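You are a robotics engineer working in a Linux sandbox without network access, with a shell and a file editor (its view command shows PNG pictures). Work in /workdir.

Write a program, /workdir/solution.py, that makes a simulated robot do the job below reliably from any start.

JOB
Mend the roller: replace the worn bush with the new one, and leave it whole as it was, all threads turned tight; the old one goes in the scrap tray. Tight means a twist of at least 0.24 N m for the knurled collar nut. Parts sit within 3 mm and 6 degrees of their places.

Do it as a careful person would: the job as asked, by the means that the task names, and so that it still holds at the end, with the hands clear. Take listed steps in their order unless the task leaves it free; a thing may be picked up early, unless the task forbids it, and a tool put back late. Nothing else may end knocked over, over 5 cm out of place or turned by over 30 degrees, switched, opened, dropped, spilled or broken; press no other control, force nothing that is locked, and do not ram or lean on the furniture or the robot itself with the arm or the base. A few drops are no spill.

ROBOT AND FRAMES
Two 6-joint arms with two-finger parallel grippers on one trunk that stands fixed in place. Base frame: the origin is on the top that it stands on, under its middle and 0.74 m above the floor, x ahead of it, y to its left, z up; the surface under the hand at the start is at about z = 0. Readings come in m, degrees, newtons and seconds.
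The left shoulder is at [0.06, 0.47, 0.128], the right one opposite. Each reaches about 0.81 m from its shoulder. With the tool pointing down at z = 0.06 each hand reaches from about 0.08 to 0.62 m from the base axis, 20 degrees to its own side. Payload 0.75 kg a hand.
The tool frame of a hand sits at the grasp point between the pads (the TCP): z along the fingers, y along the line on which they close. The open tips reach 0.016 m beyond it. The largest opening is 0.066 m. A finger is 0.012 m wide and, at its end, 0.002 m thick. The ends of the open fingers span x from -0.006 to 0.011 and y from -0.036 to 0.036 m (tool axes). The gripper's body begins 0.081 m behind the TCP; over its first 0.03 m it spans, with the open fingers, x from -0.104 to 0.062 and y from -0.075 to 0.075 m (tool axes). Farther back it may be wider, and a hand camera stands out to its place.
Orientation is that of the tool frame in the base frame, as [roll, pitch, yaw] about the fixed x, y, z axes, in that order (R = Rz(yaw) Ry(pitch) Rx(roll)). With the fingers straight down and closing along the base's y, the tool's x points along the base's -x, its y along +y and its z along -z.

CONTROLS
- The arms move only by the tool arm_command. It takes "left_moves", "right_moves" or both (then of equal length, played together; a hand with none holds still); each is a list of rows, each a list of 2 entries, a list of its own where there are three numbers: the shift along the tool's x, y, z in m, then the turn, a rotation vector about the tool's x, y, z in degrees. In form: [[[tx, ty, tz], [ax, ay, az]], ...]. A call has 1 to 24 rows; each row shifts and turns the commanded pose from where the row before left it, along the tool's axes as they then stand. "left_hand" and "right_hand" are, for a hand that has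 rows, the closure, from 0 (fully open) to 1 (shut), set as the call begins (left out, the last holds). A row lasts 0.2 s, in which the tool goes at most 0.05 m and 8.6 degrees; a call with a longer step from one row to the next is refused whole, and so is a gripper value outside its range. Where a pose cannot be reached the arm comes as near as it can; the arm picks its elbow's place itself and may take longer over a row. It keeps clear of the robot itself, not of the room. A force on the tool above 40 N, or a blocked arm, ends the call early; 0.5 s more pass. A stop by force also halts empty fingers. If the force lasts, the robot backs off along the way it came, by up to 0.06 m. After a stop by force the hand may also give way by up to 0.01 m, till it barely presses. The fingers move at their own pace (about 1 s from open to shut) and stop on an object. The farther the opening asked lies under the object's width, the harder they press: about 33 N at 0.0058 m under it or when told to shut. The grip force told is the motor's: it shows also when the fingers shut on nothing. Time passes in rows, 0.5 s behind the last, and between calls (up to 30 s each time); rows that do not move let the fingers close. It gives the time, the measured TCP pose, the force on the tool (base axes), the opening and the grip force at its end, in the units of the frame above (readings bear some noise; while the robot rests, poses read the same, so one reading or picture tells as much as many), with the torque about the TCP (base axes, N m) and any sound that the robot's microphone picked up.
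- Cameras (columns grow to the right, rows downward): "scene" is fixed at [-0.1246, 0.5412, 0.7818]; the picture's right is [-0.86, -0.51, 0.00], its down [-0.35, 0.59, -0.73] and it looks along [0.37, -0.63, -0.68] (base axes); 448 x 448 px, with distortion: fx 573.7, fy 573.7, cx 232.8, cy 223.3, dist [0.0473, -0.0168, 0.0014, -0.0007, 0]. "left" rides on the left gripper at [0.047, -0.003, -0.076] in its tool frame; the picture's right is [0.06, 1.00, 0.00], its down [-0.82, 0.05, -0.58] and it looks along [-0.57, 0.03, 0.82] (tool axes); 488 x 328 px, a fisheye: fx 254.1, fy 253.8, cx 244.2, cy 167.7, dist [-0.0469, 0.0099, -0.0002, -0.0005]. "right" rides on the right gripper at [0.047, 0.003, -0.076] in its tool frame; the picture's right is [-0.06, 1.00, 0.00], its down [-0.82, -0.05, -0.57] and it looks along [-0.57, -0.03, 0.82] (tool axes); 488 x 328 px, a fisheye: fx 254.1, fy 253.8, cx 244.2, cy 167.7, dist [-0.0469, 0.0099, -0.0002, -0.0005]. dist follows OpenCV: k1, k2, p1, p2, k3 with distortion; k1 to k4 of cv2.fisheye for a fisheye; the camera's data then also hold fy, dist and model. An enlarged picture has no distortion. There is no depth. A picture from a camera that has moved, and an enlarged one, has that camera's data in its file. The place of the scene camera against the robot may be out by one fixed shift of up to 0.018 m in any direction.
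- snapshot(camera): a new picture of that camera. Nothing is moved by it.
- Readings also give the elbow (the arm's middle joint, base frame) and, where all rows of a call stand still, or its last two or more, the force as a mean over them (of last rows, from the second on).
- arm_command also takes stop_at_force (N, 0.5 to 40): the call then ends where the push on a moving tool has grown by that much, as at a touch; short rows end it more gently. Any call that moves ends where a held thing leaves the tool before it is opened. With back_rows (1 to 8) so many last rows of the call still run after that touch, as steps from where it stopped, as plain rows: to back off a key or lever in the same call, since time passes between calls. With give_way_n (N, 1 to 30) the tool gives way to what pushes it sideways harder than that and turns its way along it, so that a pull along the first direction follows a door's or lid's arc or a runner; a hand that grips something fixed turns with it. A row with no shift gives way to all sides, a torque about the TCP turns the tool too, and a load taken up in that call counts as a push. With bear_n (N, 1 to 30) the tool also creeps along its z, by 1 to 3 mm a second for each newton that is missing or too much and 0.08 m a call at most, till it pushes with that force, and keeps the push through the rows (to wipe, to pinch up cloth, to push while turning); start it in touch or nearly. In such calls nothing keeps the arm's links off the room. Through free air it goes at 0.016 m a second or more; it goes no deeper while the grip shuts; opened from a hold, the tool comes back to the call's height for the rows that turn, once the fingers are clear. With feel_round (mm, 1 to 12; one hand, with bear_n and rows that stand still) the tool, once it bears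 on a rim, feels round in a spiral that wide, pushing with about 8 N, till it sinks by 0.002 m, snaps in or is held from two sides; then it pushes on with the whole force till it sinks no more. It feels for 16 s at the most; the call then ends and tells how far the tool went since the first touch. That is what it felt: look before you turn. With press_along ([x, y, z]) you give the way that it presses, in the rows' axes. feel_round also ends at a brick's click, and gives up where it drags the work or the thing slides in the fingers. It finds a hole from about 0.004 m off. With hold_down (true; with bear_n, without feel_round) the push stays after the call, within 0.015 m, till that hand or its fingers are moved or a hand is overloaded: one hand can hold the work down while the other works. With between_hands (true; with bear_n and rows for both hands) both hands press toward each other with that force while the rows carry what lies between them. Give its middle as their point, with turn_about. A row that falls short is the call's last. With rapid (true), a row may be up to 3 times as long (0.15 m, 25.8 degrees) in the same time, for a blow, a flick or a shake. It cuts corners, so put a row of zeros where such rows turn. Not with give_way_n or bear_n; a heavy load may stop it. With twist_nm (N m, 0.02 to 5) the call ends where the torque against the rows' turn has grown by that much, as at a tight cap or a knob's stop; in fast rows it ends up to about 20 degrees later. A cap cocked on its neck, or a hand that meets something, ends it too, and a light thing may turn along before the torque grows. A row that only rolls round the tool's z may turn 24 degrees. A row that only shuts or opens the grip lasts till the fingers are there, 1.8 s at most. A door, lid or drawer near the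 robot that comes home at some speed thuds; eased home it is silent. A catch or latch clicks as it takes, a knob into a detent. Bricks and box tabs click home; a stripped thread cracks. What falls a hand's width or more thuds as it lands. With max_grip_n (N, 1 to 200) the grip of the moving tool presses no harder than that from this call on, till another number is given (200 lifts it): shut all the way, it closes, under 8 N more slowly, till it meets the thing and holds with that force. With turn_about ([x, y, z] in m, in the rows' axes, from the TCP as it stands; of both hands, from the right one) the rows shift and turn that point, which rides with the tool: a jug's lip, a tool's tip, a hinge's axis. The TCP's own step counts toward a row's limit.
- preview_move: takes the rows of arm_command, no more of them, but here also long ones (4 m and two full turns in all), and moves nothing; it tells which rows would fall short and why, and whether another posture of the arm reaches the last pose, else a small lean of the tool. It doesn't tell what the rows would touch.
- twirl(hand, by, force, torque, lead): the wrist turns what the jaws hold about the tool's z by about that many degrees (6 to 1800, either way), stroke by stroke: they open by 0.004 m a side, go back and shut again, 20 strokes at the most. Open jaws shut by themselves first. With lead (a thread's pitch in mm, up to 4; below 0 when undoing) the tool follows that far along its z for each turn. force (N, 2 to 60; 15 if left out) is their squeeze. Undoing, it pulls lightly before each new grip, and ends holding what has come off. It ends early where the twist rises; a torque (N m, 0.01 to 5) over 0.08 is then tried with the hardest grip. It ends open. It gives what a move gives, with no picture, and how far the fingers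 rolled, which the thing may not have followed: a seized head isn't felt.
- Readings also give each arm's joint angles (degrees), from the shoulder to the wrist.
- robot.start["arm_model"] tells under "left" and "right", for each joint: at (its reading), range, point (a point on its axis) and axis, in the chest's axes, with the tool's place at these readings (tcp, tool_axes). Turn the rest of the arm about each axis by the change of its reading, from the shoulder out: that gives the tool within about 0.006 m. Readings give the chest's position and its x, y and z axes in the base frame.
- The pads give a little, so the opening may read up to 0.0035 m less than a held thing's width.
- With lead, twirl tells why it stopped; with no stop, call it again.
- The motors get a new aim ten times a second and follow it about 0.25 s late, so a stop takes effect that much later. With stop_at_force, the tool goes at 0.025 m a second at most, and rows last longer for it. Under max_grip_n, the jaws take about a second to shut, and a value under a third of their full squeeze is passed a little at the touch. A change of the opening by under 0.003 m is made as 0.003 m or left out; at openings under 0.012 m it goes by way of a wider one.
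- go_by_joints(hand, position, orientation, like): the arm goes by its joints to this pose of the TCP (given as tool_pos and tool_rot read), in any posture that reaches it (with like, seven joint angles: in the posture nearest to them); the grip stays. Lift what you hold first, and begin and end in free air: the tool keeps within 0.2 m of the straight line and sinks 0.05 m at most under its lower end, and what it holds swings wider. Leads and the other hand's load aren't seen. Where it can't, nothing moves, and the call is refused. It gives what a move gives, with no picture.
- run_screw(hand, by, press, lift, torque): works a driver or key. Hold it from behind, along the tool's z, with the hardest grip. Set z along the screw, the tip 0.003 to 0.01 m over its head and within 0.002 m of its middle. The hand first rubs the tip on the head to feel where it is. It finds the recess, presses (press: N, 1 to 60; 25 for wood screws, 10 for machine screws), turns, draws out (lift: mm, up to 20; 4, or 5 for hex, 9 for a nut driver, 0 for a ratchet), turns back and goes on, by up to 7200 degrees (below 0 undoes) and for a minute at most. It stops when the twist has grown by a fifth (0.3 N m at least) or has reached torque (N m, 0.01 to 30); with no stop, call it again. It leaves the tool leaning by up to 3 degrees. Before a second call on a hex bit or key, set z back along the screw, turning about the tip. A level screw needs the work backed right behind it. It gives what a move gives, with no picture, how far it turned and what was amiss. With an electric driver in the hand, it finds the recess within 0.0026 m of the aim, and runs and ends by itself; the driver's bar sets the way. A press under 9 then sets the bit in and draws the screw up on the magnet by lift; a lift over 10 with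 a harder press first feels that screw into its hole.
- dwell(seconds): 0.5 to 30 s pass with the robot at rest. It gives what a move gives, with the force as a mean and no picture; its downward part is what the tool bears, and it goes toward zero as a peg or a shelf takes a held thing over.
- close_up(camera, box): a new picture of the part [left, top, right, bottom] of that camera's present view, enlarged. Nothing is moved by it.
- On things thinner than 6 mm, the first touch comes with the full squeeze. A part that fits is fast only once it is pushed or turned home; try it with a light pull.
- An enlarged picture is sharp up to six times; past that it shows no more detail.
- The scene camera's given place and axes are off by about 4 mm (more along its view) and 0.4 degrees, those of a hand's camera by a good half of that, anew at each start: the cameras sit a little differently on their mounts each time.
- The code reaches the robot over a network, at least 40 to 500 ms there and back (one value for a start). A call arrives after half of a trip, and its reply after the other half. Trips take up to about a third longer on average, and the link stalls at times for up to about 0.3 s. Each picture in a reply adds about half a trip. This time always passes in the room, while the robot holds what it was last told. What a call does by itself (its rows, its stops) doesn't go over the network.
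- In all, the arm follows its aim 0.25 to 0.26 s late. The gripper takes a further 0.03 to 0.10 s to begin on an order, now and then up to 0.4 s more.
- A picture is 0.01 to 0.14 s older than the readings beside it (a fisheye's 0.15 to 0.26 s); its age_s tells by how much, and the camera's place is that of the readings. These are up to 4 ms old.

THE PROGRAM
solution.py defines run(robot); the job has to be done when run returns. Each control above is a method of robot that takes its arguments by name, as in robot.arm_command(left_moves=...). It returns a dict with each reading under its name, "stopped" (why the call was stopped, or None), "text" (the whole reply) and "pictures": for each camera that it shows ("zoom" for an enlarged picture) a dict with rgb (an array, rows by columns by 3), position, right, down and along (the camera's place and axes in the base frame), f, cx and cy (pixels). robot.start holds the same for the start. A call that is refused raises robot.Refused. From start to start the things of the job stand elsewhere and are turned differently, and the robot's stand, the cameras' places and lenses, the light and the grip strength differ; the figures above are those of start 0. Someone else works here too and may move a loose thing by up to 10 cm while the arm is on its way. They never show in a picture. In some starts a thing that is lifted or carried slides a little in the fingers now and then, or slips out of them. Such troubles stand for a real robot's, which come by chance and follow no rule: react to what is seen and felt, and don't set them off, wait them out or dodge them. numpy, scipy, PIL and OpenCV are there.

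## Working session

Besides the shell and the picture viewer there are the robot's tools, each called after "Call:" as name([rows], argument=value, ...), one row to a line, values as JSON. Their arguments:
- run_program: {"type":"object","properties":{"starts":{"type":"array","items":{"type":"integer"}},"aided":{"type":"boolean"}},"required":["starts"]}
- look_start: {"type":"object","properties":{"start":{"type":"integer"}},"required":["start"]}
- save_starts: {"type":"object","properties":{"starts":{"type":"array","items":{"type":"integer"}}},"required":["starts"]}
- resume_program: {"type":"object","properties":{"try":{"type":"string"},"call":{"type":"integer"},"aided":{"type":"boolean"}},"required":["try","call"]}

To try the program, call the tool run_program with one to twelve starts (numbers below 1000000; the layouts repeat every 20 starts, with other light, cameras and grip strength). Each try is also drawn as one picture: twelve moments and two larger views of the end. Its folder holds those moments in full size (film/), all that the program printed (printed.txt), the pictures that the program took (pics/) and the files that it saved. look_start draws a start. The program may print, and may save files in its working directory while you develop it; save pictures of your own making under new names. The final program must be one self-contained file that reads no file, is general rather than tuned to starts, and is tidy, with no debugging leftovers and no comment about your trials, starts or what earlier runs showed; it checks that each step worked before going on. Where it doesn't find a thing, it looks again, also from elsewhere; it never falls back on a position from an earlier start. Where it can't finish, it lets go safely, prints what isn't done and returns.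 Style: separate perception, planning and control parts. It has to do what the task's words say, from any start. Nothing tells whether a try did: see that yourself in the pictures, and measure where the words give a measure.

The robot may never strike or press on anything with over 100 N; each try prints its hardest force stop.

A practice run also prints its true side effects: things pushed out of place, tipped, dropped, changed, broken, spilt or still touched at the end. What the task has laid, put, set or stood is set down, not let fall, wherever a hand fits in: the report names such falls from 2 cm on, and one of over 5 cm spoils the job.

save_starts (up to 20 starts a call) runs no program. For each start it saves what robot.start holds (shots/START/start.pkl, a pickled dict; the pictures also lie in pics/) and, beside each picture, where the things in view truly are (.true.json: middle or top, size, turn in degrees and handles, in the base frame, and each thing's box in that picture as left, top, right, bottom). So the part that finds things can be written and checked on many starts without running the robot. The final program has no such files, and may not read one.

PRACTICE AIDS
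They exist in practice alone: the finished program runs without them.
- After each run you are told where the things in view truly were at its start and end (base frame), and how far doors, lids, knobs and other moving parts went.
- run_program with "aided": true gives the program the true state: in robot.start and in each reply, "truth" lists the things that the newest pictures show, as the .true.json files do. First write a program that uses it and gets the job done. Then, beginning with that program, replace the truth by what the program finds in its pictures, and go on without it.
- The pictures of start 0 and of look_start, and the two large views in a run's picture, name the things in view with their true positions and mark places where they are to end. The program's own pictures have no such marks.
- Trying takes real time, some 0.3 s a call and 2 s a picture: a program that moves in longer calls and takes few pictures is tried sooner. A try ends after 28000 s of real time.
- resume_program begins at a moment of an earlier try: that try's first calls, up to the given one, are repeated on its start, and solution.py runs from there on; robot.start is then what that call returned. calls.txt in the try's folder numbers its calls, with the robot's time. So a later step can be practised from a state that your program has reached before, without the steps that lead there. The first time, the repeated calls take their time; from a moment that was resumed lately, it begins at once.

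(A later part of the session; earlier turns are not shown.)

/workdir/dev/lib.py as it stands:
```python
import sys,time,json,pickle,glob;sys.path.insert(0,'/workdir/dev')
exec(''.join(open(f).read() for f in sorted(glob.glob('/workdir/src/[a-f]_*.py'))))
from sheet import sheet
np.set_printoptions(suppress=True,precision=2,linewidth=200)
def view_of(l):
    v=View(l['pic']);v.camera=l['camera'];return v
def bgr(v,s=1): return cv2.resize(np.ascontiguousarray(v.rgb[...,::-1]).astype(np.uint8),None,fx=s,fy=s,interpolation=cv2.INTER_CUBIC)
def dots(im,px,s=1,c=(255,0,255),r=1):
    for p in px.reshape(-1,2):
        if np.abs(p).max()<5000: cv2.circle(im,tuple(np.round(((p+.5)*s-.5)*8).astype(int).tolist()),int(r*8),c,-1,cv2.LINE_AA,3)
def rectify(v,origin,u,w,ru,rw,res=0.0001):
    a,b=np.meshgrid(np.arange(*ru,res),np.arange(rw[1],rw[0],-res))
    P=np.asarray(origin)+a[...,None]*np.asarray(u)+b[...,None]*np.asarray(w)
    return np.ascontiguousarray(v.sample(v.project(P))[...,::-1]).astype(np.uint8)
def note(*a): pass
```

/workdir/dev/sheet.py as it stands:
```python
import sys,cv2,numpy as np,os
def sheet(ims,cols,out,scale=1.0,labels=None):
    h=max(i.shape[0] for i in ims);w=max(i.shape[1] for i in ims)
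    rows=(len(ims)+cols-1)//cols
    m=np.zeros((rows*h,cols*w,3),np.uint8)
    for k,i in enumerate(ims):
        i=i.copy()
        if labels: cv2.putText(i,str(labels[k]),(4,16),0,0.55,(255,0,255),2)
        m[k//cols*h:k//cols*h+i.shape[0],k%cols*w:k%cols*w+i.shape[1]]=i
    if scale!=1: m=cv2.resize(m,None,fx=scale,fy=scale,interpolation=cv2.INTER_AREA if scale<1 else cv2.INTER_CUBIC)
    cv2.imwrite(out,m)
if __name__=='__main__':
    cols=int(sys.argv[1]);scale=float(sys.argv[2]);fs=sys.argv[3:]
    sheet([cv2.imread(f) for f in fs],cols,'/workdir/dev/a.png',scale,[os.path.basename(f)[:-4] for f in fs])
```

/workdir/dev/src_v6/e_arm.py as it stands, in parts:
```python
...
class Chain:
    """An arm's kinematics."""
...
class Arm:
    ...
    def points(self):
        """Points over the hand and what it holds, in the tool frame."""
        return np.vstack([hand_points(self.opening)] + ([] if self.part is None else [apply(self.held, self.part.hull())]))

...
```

Call:
run_program(starts=[155,176,177,178,179,180,181,182,183,184,185,186], aided=true)

```text
start 155: the program ran to its end; ended at 1011 s after 535 calls; force stops 0; side effects: none; picture: runs/040_start155/film.png
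truly, at the start (base frame, m): new bush middle [0.357, -0.066, 0.022], turned 174.0 degrees; steel sleeve middle [0.29, 0.1, 0.058], turned -90.0 degrees; thrust collar middle [0.29, 0.1, 0.084], turned -90.0 degrees; knurled collar nut middle [0.29, 0.1, 0.097], turned -90.0 degrees; grease nipple cap middle [0.29, 0.1, 0.113], turned -90.0 degrees; scrap tray top [0.31, -0.25, 0.004], turned -93.0 degrees; scrap tray middle [0.31, -0.25, 0.018], turned -93.0 degrees; roller leaflet middle [0.544, 0.098, 0.133], turned -98.0 degrees
truly, at the end (base frame, m): steel sleeve middle [0.291, 0.1, 0.058], turned -85.0 degrees; thrust collar middle [0.29, 0.099, 0.084], turned -90.0 degrees; knurled collar nut middle [0.29, 0.1, 0.097], turned 99.0 degrees; grease nipple cap middle [0.29, 0.1, 0.113], turned -90.0 degrees; worn bush middle [0.31, -0.25, 0.026], turned -91.0 degrees; scrap tray top [0.31, -0.25, 0.004], turned -93.0 degrees; scrap tray middle [0.31, -0.25, 0.018], turned -93.0 degrees
The roller is mended and the worn bush is in the scrap tray.
cpu 65 pics 90

start 176: the program ran to its end; ended at 493 s after 254 calls; force stops 0; side effects: none; picture: runs/040_start176/film.png
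truly, at the start (base frame, m): new bush middle [0.068, -0.096, 0.022], turned -116.0 degrees; steel sleeve middle [0.09, 0.1, 0.058], turned -90.0 degrees; thrust collar middle [0.09, 0.1, 0.084], turned -90.0 degrees; knurled collar nut middle [0.09, 0.1, 0.097], turned -90.0 degrees; grease nipple cap middle [0.09, 0.1, 0.113], turned -90.0 degrees; scrap tray top [0.11, -0.25, 0.004], turned -93.0 degrees; roller leaflet middle [0.319, 0.134, 0.133], turned -84.0 degrees; scrap tray middle [0.11, -0.25, 0.018], turned -93.0 degrees
truly, at the end (base frame, m): new bush middle [0.068, -0.096, 0.022], turned -116.0 degrees; steel sleeve middle [-0.185, 0.122, 0.02], turned -135.0 degrees; thrust collar middle [-0.146, 0.202, 0.005], turned -90.0 degrees; knurled collar nut middle [-0.064, 0.252, 0.008], turned 138.0 degrees; grease nipple cap middle [-0.065, 0.164, 0.008], turned -90.0 degrees; worn bush middle [-0.155, 0.042, 0.022], turned 45.0 degrees; scrap tray middle [0.11, -0.25, 0.018], turned -93.0 degrees; roller leaflet middle [0.319, 0.134, 0.133], turned -84.0 degrees
Trouble: the right arm did not follow.
Trouble: the right arm did not follow.
Trouble: the right arm did not follow.
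Trouble: the right arm did not follow.
Stopped: the right arm did not follow.
Stopped: the right arm did not follow.
Not done: scrapping the worn bush, fitting the new bush, fitting the steel sleeve, fitting the thrust collar, fitting the collar nut, fitting the grease nipple cap.
cpu 37 pics 47

start 177: the program ran to its end; ended at 1046 s after 536 calls; force stops 0; side effects: none; picture: runs/040_start177/film.png
truly, at the start (base frame, m): new bush middle [0.214, -0.021, 0.022], turned -89.0 degrees; steel sleeve middle [0.29, 0.1, 0.058], turned -90.0 degrees; thrust collar middle [0.29, 0.1, 0.084], turned -90.0 degrees; knurled collar nut middle [0.29, 0.1, 0.097], turned -90.0 degrees; grease nipple cap middle [0.29, 0.1, 0.113], turned -90.0 degrees; scrap tray top [0.332, -0.136, 0.004], turned 87.0 degrees; scrap tray middle [0.332, -0.136, 0.018], turned 87.0 degrees; roller leaflet middle [0.558, 0.173, 0.133], turned -92.0 degrees
truly, at the end (base frame, m): steel sleeve middle [0.289, 0.1, 0.058], turned -89.0 degrees; thrust collar middle [0.29, 0.099, 0.084], turned -90.0 degrees; knurled collar nut middle [0.29, 0.1, 0.097], turned 98.0 degrees; grease nipple cap middle [0.29, 0.1, 0.113], turned -90.0 degrees; worn bush middle [0.333, -0.136, 0.026], turned -92.0 degrees; scrap tray top [0.332, -0.136, 0.004], turned 87.0 degrees; scrap tray middle [0.332, -0.136, 0.018], turned 87.0 degrees
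The roller is mended and the worn bush is in the scrap tray.
cpu 60 pics 85

start 178: the program ran to its end; ended at 1169 s after 531 calls; force stops 0; side effects: none; picture: runs/040_start178/film.png
truly, at the start (base frame, m): new bush middle [0.149, -0.069, 0.022], turned 134.0 degrees; steel sleeve middle [0.29, 0.05, 0.058], turned -90.0 degrees; thrust collar middle [0.29, 0.05, 0.084], turned -90.0 degrees; knurled collar nut middle [0.29, 0.05, 0.097], turned -90.0 degrees; grease nipple cap middle [0.29, 0.05, 0.113], turned -90.0 degrees; scrap tray top [0.31, -0.3, 0.004], turned -93.0 degrees; roller leaflet middle [0.523, 0.15, 0.133], turned -77.0 degrees; scrap tray middle [0.31, -0.3, 0.018], turned -93.0 degrees
truly, at the end (base frame, m): steel sleeve middle [0.291, 0.049, 0.058], turned -90.0 degrees; thrust collar middle [0.29, 0.049, 0.084], turned -90.0 degrees; knurled collar nut middle [0.29, 0.05, 0.097], turned 127.0 degrees; grease nipple cap middle [0.29, 0.05, 0.113], turned -89.0 degrees; worn bush middle [0.313, -0.299, 0.026], turned -90.0 degrees; scrap tray top [0.31, -0.3, 0.004], turned -93.0 degrees; scrap tray middle [0.31, -0.3, 0.018], turned -93.0 degrees
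The roller is mended and the worn bush is in the scrap tray.
cpu 60 pics 86

start 179: the program ran to its end; ended at 969 s after 497 calls; force stops 0; side effects: none; picture: runs/040_start179/film.png
truly, at the start (base frame, m): new bush middle [0.153, 0.033, 0.022], turned -174.0 degrees; steel sleeve middle [0.19, 0.15, 0.058], turned -90.0 degrees; thrust collar middle [0.19, 0.15, 0.084], turned -90.0 degrees; knurled collar nut middle [0.19, 0.15, 0.097], turned -90.0 degrees; grease nipple cap middle [0.19, 0.15, 0.113], turned -90.0 degrees; scrap tray top [0.21, -0.2, 0.004], turned -93.0 degrees; roller leaflet middle [0.429, 0.09, 0.133], turned -98.0 degrees; scrap tray middle [0.21, -0.2, 0.018], turned -93.0 degrees
truly, at the end (base frame, m): steel sleeve middle [0.191, 0.15, 0.058], turned -89.0 degrees; thrust collar middle [0.19, 0.149, 0.084], turned -90.0 degrees; knurled collar nut middle [0.19, 0.15, 0.097], turned 117.0 degrees; grease nipple cap middle [0.19, 0.15, 0.113], turned -90.0 degrees; worn bush middle [0.21, -0.199, 0.026], turned -91.0 degrees; scrap tray top [0.21, -0.2, 0.004], turned -93.0 degrees; scrap tray middle [0.21, -0.2, 0.018], turned -93.0 degrees; roller leaflet middle [0.429, 0.09, 0.133], turned -98.0 degrees
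The roller is mended and the worn bush is in the scrap tray.
cpu 60 pics 85

start 180: the program ran to its end; ended at 966 s after 517 calls; force stops 0; side effects: none; picture: runs/040_start180/film.png
truly, at the start (base frame, m): new bush middle [0.161, 0.047, 0.022], turned -64.0 degrees; steel sleeve middle [0.29, 0.15, 0.058], turned -90.0 degrees; thrust collar middle [0.29, 0.15, 0.084], turned -90.0 degrees; knurled collar nut middle [0.29, 0.15, 0.097], turned -90.0 degrees; grease nipple cap middle [0.29, 0.15, 0.113], turned -90.0 degrees; scrap tray top [0.31, -0.2, 0.004], turned -93.0 degrees; scrap tray middle [0.31, -0.2, 0.018], turned -93.0 degrees; roller leaflet middle [0.515, 0.05, 0.133], turned -90.0 degrees
truly, at the end (base frame, m): steel sleeve middle [0.29, 0.151, 0.058], turned -86.0 degrees; thrust collar middle [0.291, 0.149, 0.084], turned -90.0 degrees; knurled collar nut middle [0.29, 0.15, 0.097], turned 74.0 degrees; grease nipple cap middle [0.29, 0.15, 0.113], turned -90.0 degrees; worn bush middle [0.311, -0.199, 0.026], turned -90.0 degrees; scrap tray top [0.31, -0.2, 0.004], turned -93.0 degrees; scrap tray middle [0.31, -0.2, 0.018], turned -93.0 degrees
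The roller is mended and the worn bush is in the scrap tray.
cpu 60 pics 86

start 181: the program ran to its end; ended at 955 s after 506 calls; force stops 0; side effects: none; picture: runs/040_start181/film.png
truly, at the start (base frame, m): new bush middle [0.175, -0.054, 0.022], turned 128.0 degrees; steel sleeve middle [0.09, 0.15, 0.058], turned -90.0 degrees; thrust collar middle [0.09, 0.15, 0.084], turned -90.0 degrees; knurled collar nut middle [0.09, 0.15, 0.097], turned -90.0 degrees; grease nipple cap middle [0.09, 0.15, 0.113], turned -90.0 degrees; scrap tray top [0.11, -0.2, 0.004], turned -93.0 degrees; roller leaflet middle [0.366, 0.134, 0.133], turned -92.0 degrees
truly, at the end (base frame, m): steel sleeve middle [0.091, 0.151, 0.058], turned -87.0 degrees; thrust collar middle [0.09, 0.149, 0.084], turned -90.0 degrees; knurled collar nut middle [0.09, 0.15, 0.097], turned 105.0 degrees; grease nipple cap middle [0.09, 0.15, 0.113], turned -71.0 degrees; worn bush middle [0.109, -0.201, 0.026], turned -88.0 degrees; scrap tray top [0.11, -0.2, 0.004], turned -93.0 degrees; roller leaflet middle [0.366, 0.134, 0.133], turned -92.0 degrees; scrap tray middle [0.11, -0.2, 0.018], turned -93.0 degrees
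The roller is mended and the worn bush is in the scrap tray.
cpu 61 pics 86

start 182: the program ran to its end; ended at 899 s after 479 calls; force stops 0; side effects: none; picture: runs/040_start182/film.png
truly, at the start (base frame, m): new bush middle [0.143, 0.058, 0.022], turned -60.0 degrees; steel sleeve middle [0.09, 0.15, 0.058], turned -90.0 degrees; thrust collar middle [0.09, 0.15, 0.084], turned -90.0 degrees; knurled collar nut middle [0.09, 0.15, 0.097], turned -90.0 degrees; grease nipple cap middle [0.09, 0.15, 0.113], turned -90.0 degrees; scrap tray top [0.11, -0.2, 0.004], turned -93.0 degrees; roller leaflet middle [0.351, 0.188, 0.133], turned -90.0 degrees
truly, at the end (base frame, m): steel sleeve middle [0.09, 0.149, 0.058], turned -88.0 degrees; thrust collar middle [0.09, 0.149, 0.084], turned -90.0 degrees; knurled collar nut middle [0.09, 0.15, 0.097], turned 102.0 degrees; grease nipple cap middle [0.09, 0.15, 0.113], turned -90.0 degrees; worn bush middle [0.112, -0.198, 0.026], turned -91.0 degrees; scrap tray top [0.11, -0.2, 0.004], turned -93.0 degrees; roller leaflet middle [0.351, 0.188, 0.133], turned -90.0 degrees; scrap tray middle [0.11, -0.2, 0.018], turned -93.0 degrees
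The roller is mended and the worn bush is in the scrap tray.
cpu 61 pics 85

start 183: the program ran to its end; ended at 1055 s after 532 calls; force stops 0; side effects: none; picture: runs/040_start183/film.png
truly, at the start (base frame, m): new bush middle [0.321, -0.043, 0.022], turned 41.0 degrees; steel sleeve middle [0.24, 0.1, 0.058], turned -90.0 degrees; thrust collar middle [0.24, 0.1, 0.084], turned -90.0 degrees; knurled collar nut middle [0.24, 0.1, 0.097], turned -90.0 degrees; grease nipple cap middle [0.24, 0.1, 0.113], turned -90.0 degrees; scrap tray top [0.222, -0.172, 0.004], turned 178.0 degrees; scrap tray middle [0.222, -0.172, 0.018], turned 178.0 degrees; roller leaflet middle [0.508, 0.067, 0.133], turned -91.0 degrees
truly, at the end (base frame, m): steel sleeve middle [0.241, 0.099, 0.058], turned -75.0 degrees; thrust collar middle [0.24, 0.1, 0.084], turned -90.0 degrees; knurled collar nut middle [0.24, 0.1, 0.097], turned 131.0 degrees; grease nipple cap middle [0.24, 0.1, 0.113], turned -90.0 degrees; worn bush middle [0.221, -0.169, 0.026], turned -90.0 degrees; scrap tray top [0.222, -0.172, 0.004], turned 178.0 degrees; scrap tray middle [0.222, -0.172, 0.018], turned 178.0 degrees
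The roller is mended and the worn bush is in the scrap tray.
cpu 64 pics 89

start 184: the program ran to its end; ended at 1069 s after 508 calls; force stops 0; side effects: none; picture: runs/040_start184/film.png
truly, at the start (base frame, m): new bush middle [0.207, 0.016, 0.022], turned -170.0 degrees; steel sleeve middle [0.19, 0.15, 0.058], turned -90.0 degrees; thrust collar middle [0.19, 0.15, 0.084], turned -90.0 degrees; knurled collar nut middle [0.19, 0.15, 0.097], turned -90.0 degrees; grease nipple cap middle [0.19, 0.15, 0.113], turned -90.0 degrees; scrap tray top [0.21, -0.2, 0.004], turned -93.0 degrees; roller leaflet middle [0.423, 0.083, 0.133], turned -100.0 degrees; scrap tray middle [0.21, -0.2, 0.018], turned -93.0 degrees
truly, at the end (base frame, m): steel sleeve middle [0.191, 0.15, 0.058], turned -108.0 degrees; thrust collar middle [0.19, 0.149, 0.084], turned -90.0 degrees; knurled collar nut middle [0.19, 0.15, 0.097], turned -122.0 degrees; grease nipple cap middle [0.19, 0.15, 0.113], turned -90.0 degrees; worn bush middle [0.213, -0.199, 0.026], turned -90.0 degrees; scrap tray top [0.21, -0.2, 0.004], turned -93.0 degrees; scrap tray middle [0.21, -0.2, 0.018], turned -93.0 degrees; roller leaflet middle [0.423, 0.083, 0.133], turned -100.0 degrees
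The roller is mended and the worn bush is in the scrap tray.
cpu 59 pics 84

start 185: the program ran to its end; ended at 886 s after 486 calls; force stops 0; side effects: none; picture: runs/040_start185/film.png
truly, at the start (base frame, m): new bush middle [0.141, 0.07, 0.022], turned 142.0 degrees; steel sleeve middle [0.29, 0.15, 0.058], turned -90.0 degrees; thrust collar middle [0.29, 0.15, 0.084], turned -90.0 degrees; knurled collar nut middle [0.29, 0.15, 0.097], turned -90.0 degrees; grease nipple cap middle [0.29, 0.15, 0.113], turned -90.0 degrees; scrap tray top [0.31, -0.2, 0.004], turned -93.0 degrees; roller leaflet middle [0.526, 0.053, 0.133], turned -90.0 degrees; scrap tray middle [0.31, -0.2, 0.018], turned -93.0 degrees
truly, at the end (base frame, m): steel sleeve middle [0.291, 0.15, 0.058], turned -90.0 degrees; thrust collar middle [0.29, 0.149, 0.084], turned -90.0 degrees; knurled collar nut middle [0.29, 0.15, 0.097], turned 103.0 degrees; grease nipple cap middle [0.29, 0.15, 0.113], turned -90.0 degrees; worn bush middle [0.312, -0.2, 0.026], turned -91.0 degrees; scrap tray top [0.31, -0.2, 0.004], turned -93.0 degrees; scrap tray middle [0.31, -0.2, 0.018], turned -93.0 degrees
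The roller is mended and the worn bush is in the scrap tray.
cpu 63 pics 86

start 186: the program ran to its end; ended at 1154 s after 579 calls; force stops 0; side effects: none; picture: runs/040_start186/film.png
truly, at the start (base frame, m): new bush middle [0.253, -0.179, 0.022], turned -76.0 degrees; steel sleeve middle [0.29, 0.05, 0.058], turned -90.0 degrees; thrust collar middle [0.29, 0.05, 0.084], turned -90.0 degrees; knurled collar nut middle [0.29, 0.05, 0.097], turned -90.0 degrees; grease nipple cap middle [0.29, 0.05, 0.113], turned -90.0 degrees; scrap tray top [0.31, -0.3, 0.004], turned -93.0 degrees; roller leaflet middle [0.513, 0.032, 0.133], turned -101.0 degrees; scrap tray middle [0.31, -0.3, 0.018], turned -93.0 degrees
truly, at the end (base frame, m): steel sleeve middle [0.291, 0.05, 0.058], turned -86.0 degrees; thrust collar middle [0.29, 0.049, 0.084], turned -91.0 degrees; knurled collar nut middle [0.29, 0.05, 0.097], turned 109.0 degrees; grease nipple cap middle [0.29, 0.05, 0.113], turned -90.0 degrees; worn bush middle [0.311, -0.298, 0.026], turned -90.0 degrees; scrap tray top [0.31, -0.3, 0.004], turned -93.0 degrees; scrap tray middle [0.31, -0.3, 0.018], turned -93.0 degrees
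The roller is mended and the worn bush is in the scrap tray.
cpu 68 pics 91
```

```bash
cd /workdir; n=$(grep -n "TROUBLE" runs/040_start176/notes.txt | head -1 | cut -d: -f1); sed -n "$((n-14)),$((n+22))p" runs/040_start176/notes.txt | cut -c1-260; tail -22 runs/040_start176/calls.txt | cut -c1-200
```

```text
  held worn bush [ 0.4  0.  33.9] [ 0.2 -0. ] 0.79 0.0273
  look 40 left t 416.5 fix [0. 0. 0.] 1.0 13 at [-293.3 -100.8  132. ] 135
  bare [-160.   40.    0.] seen 1.00 other 0.00
  held worn bush [ 0.4  0.  33.9] [ 0.1 -0. ] 0.78 0.0273
  look 41 left t 421.4 fix [0. 0. 0.] 0.0 0 at [-245.7  -57.1   59.9] 135
  push depth 3.2 lag 3.4 moved 3.2 F 10.1 give 6.5
  touch 0.2
  look 42 left t 431.5 fix [0. 0. 0.] 0.81 21 at [-246.4  -55.8   88. ] 135
  spot worn bush [-161.5   39.3   -0.4] 0.83
pick_up right worn bush call 224
  look 43 right t 449.6 fix [-13.8   5.1   0.4] 0.77 141 at [  -7.3 -115.5  292.5] 48
  look 44 right t 455.4 fix [1.9 2.2 0.2] 0.83 115 at [-21.5 -73.3 237.8] -48
  look 45 right t 459.4 fix [ 1.   0.7 -0.1] 0.89 134 at [  1.9 -66.9 217.2] 0
  look 46 right t 465.1 fix [-0.3 -1.3  0.6] 0.8 169 at [-10.3 -52.8 189.7] 90
TROUBLE the right arm did not follow
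recover  call 239
TROUBLE the right arm did not follow
recover  call 243
TROUBLE the right arm did not follow
recover  call 247
TROUBLE the right arm did not follow
truth [('roller leaflet', [0.319, 0.134], -84.0), ('scrap tray', [0.11, -0.25], -93.0)]
233 465.1 s arm_command
234 465.2 s snapshot
235 469.6 s arm_command
236 471.4 s arm_command
237 473.3 s arm_command
238 475.2 s arm_command
239 477.5 s arm_command
240 478.4 s arm_command
241 480.1 s arm_command
242 480.9 s arm_command
243 481.8 s arm_command
244 482.7 s arm_command
245 484.4 s arm_command
246 485.2 s arm_command
247 486.1 s arm_command
248 486.9 s arm_command
249 488.6 s arm_command
250 489.5 s arm_command
251 490.3 s arm_command
252 491.2 s arm_command
253 492.1 s arm_command
254 492.9 s arm_command
```

View /workdir/runs/040_start176/film.png

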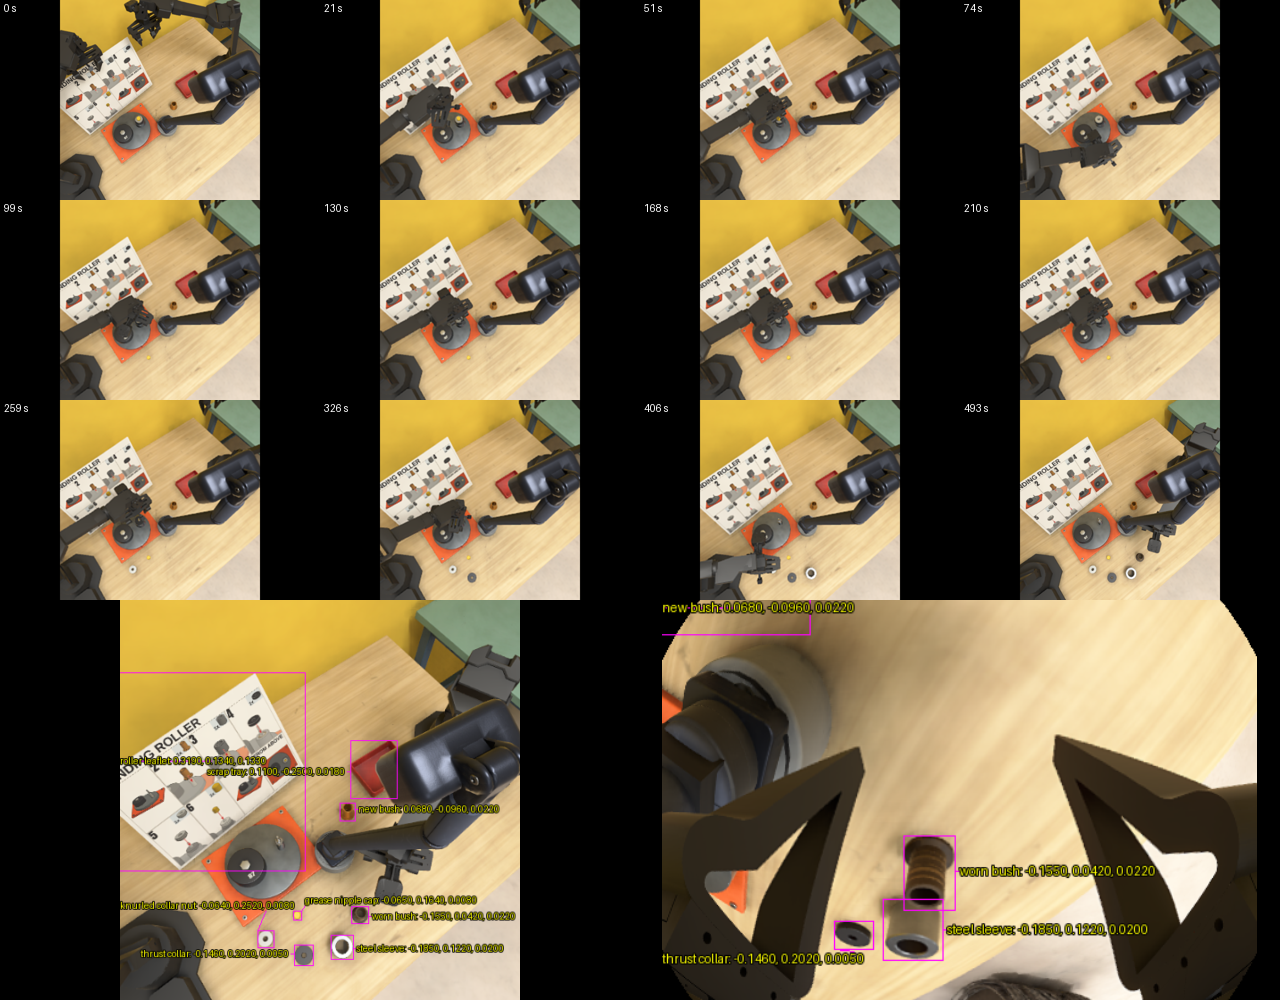

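```bash
cd /workdir; for r in 038_start136 038_start156 033_start116 040_start176 040_start181 040_start182 038_start141; do echo $r; grep "^set_down\|bare\|^leaflet\|^tray\|^bush" runs/$r/notes.txt | tr '\n' ' ' | sed 's/  */ /g; s/call [0-9]*//g; s/seen [0-9.]* other//g' | cut -c1-900; echo; done; cd dev; python3 -c "
from lib import *
st=pickle.load(open('/workdir/shots/0/start.pkl','rb'));c=Chain(st,'left');print(c.points,c.hand_length,c.span,c.shoulder)
print(np.linalg.norm(c.points[2]-c.points[1]),np.linalg.norm(c.points[4]-c.points[2]))"
```

```text
038_start136
leaflet (array([225., 115., 0.]), 6) 1.03 tray (array([ 105.3, -263.3, 0. ]), 87) 1.17 bush (array([ 66.8, -110.4, -0.1]), 0) 0.82 set_down left left [-11.2 146. 0. ]  bare [-60. 150. 0.]  0.00 set_down left left [-11.2 146. 0. ]  bare [-70. 240. 0.]  0.00 set_down left left [-11.2 146. 0. ]  bare [-120. 80. 0.]  0.00 set_down left left [-11.2 146. 0. ]  bare [-140. 180. 0.]  0.00 set_down left right [140. -60. 0.]  bare [140. -60. 0.]  0.00 tray (array([ 110.5, -266. , 0. ]), 87) 0.92 set_down right left [140. -60. 0.]  bare [130. -80. 0.]  0.00 

038_start156
leaflet (array([215., 140., 0.]), 6) 1.03 tray (array([ 100.9, -248. , 0. ]), 87) 1.35 bush (array([ 60.6, -94.1, -0.1]), 0) 0.79 set_down left left [-18.1 162.9 0. ]  bare [-70. 160. 0.]  0.00 set_down left left [-18.1 162.9 0. ]  bare [-70. 250. 0.]  0.00 set_down left left [-18.1 162.9 0. ]  bare [-130. 90. 0.]  0.00 set_down left left [-18.1 162.9 0. ]  bare [-150. 190. 0.]  0.00 set_down left right [130. -40. 0.]  bare [130. -40. 0.]  0.00 tray (array([ 105.4, -247.6, 0. ]), 87) 0.95 set_down right left [130. -40. 0.]  bare [120. -80. 0.]  0.00 

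033_start116
leaflet (array([225., 120., 0.]), 6) 1.06 tray (array([ 105.8, -245. , 0. ]), 88) 1.12 bush (array([ 66.4, -90.5, -0.1]), 0) 0.8 set_down left left [-12.1 165.7 0. ]  bare [-70. 170. 0.]  0.00 set_down left left [-12.1 165.7 0. ]  bare [-70. 260. 0.]  0.00 set_down left left [-12.1 165.7 0. ]  bare [-120. 90. 0.]  0.00 set_down left left [-12.1 165.7 0. ]  bare [-150. 200. 0.]  0.00 set_down left right [140. -40. 0.]  bare [140. -40. 0.]  0.00 tray (array([ 111. , -245.8, 0. ]), 87) 0.94 set_down right left [140. -40. 0.]  bare [130. -70. 0.]  0.00 

040_start176
leaflet (array([220., 130., 0.]), 6) 1.04 tray (array([ 104.1, -250.5, 0. ]), 87) 1.15 bush (array([ 65.1, -98.7, -0.2]), 0) 0.8 set_down left left [-14.3 158.2 0. ]  bare [-70. 160. 0.]  0.00 set_down left left [-14.3 158.2 0. ]  bare [-70. 250. 0.]  0.00 set_down left left [-14.3 158.2 0. ]  bare [-150. 200. 0.]  0.00 set_down left left [-14.3 158.2 0. ]  bare [-190. 120. 0.]  0.00 set_down left right [-140. 50. 0.]  bare [-160. 40. 0.]  0.00 

040_start181
leaflet (array([280., 140., 0.]), -3) 1.06 tray (array([ 117.4, -200.2, 0. ]), 87) 1.24 bush (array([185.1, -56.3, 0. ]), 0) 0.77 set_down left left [ -0.7 208.6 0. ]  bare [-50. 210. 0.]  0.00 set_down left left [ -0.7 208.6 0. ]  bare [-60. 300. 0.]  0.00 set_down left left [ -0.7 208.6 0. ]  bare [-90. 130. 0.]  0.00 set_down left left [ -0.7 208.6 0. ]  bare [-130. 250. 0.]  0.00 set_down left right [150. 30. 0.]  bare [150. 30. 0.]  0.00 tray (array([ 118.2, -201.5, 0. ]), 87) 0.91 

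040_start182
leaflet (array([250., 200., 0.]), 0) 1.12 tray (array([ 105.4, -191.7, 0. ]), 87) 1.29 bush (array([140.8, 64.8, -0.1]), 0) 0.74 set_down left left [-12.8 217.9 0. ]  bare [-70. 220. 0.]  0.00 set_down left left [-12.8 217.9 0. ]  bare [-70. 310. 0.]  0.00 set_down left left [-12.8 217.9 0. ]  bare [-90. 130. 0.]  0.00 set_down left left [-12.8 217.9 0. ]  bare [-150. 250. 0.]  0.00 set_down left right [130. -50. 0.]  bare [130. -50. 0.]  0.00 tray (array([ 107.6, -189.6, 0. ]), 87) 0.9 

038_start141
leaflet (array([275., 160., 0.]), -3) 1.11 tray (array([ 112.8, -186.4, 0. ]), 87) 1.32 bush (array([178.9, -38.5, 0.1]), 0) 0.75 set_down left left [ -7.4 226.3 0. ]  bare [-60. 230. 0.]  0.00 set_down left left [ -7.4 226.3 0. ]  bare [-80. 140. 0.]  0.00 set_down left left [ -7.4 226.3 0. ]  bare [-90. 310. 0.]  0.00 set_down left left [ -7.4 226.3 0. ]  bare [-140. 200. 0.]  0.00 set_down left right [140. 40. 0.]  bare [140. 40. 0.]  0.00 tray (array([ 114. , -184.8, 0. ]), 87) 0.81 

[[0.06 0.47 0.08]
 [0.06 0.47 0.13]
 [0.08 0.45 0.43]
 [0.23 0.34 0.49]
 [0.31 0.28 0.51]
 [0.31 0.28 0.41]] 0.1998079327754531 0.5808884283144821 [0.06 0.47 0.13]
0.30588157839268454 0.3000068499217976
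```

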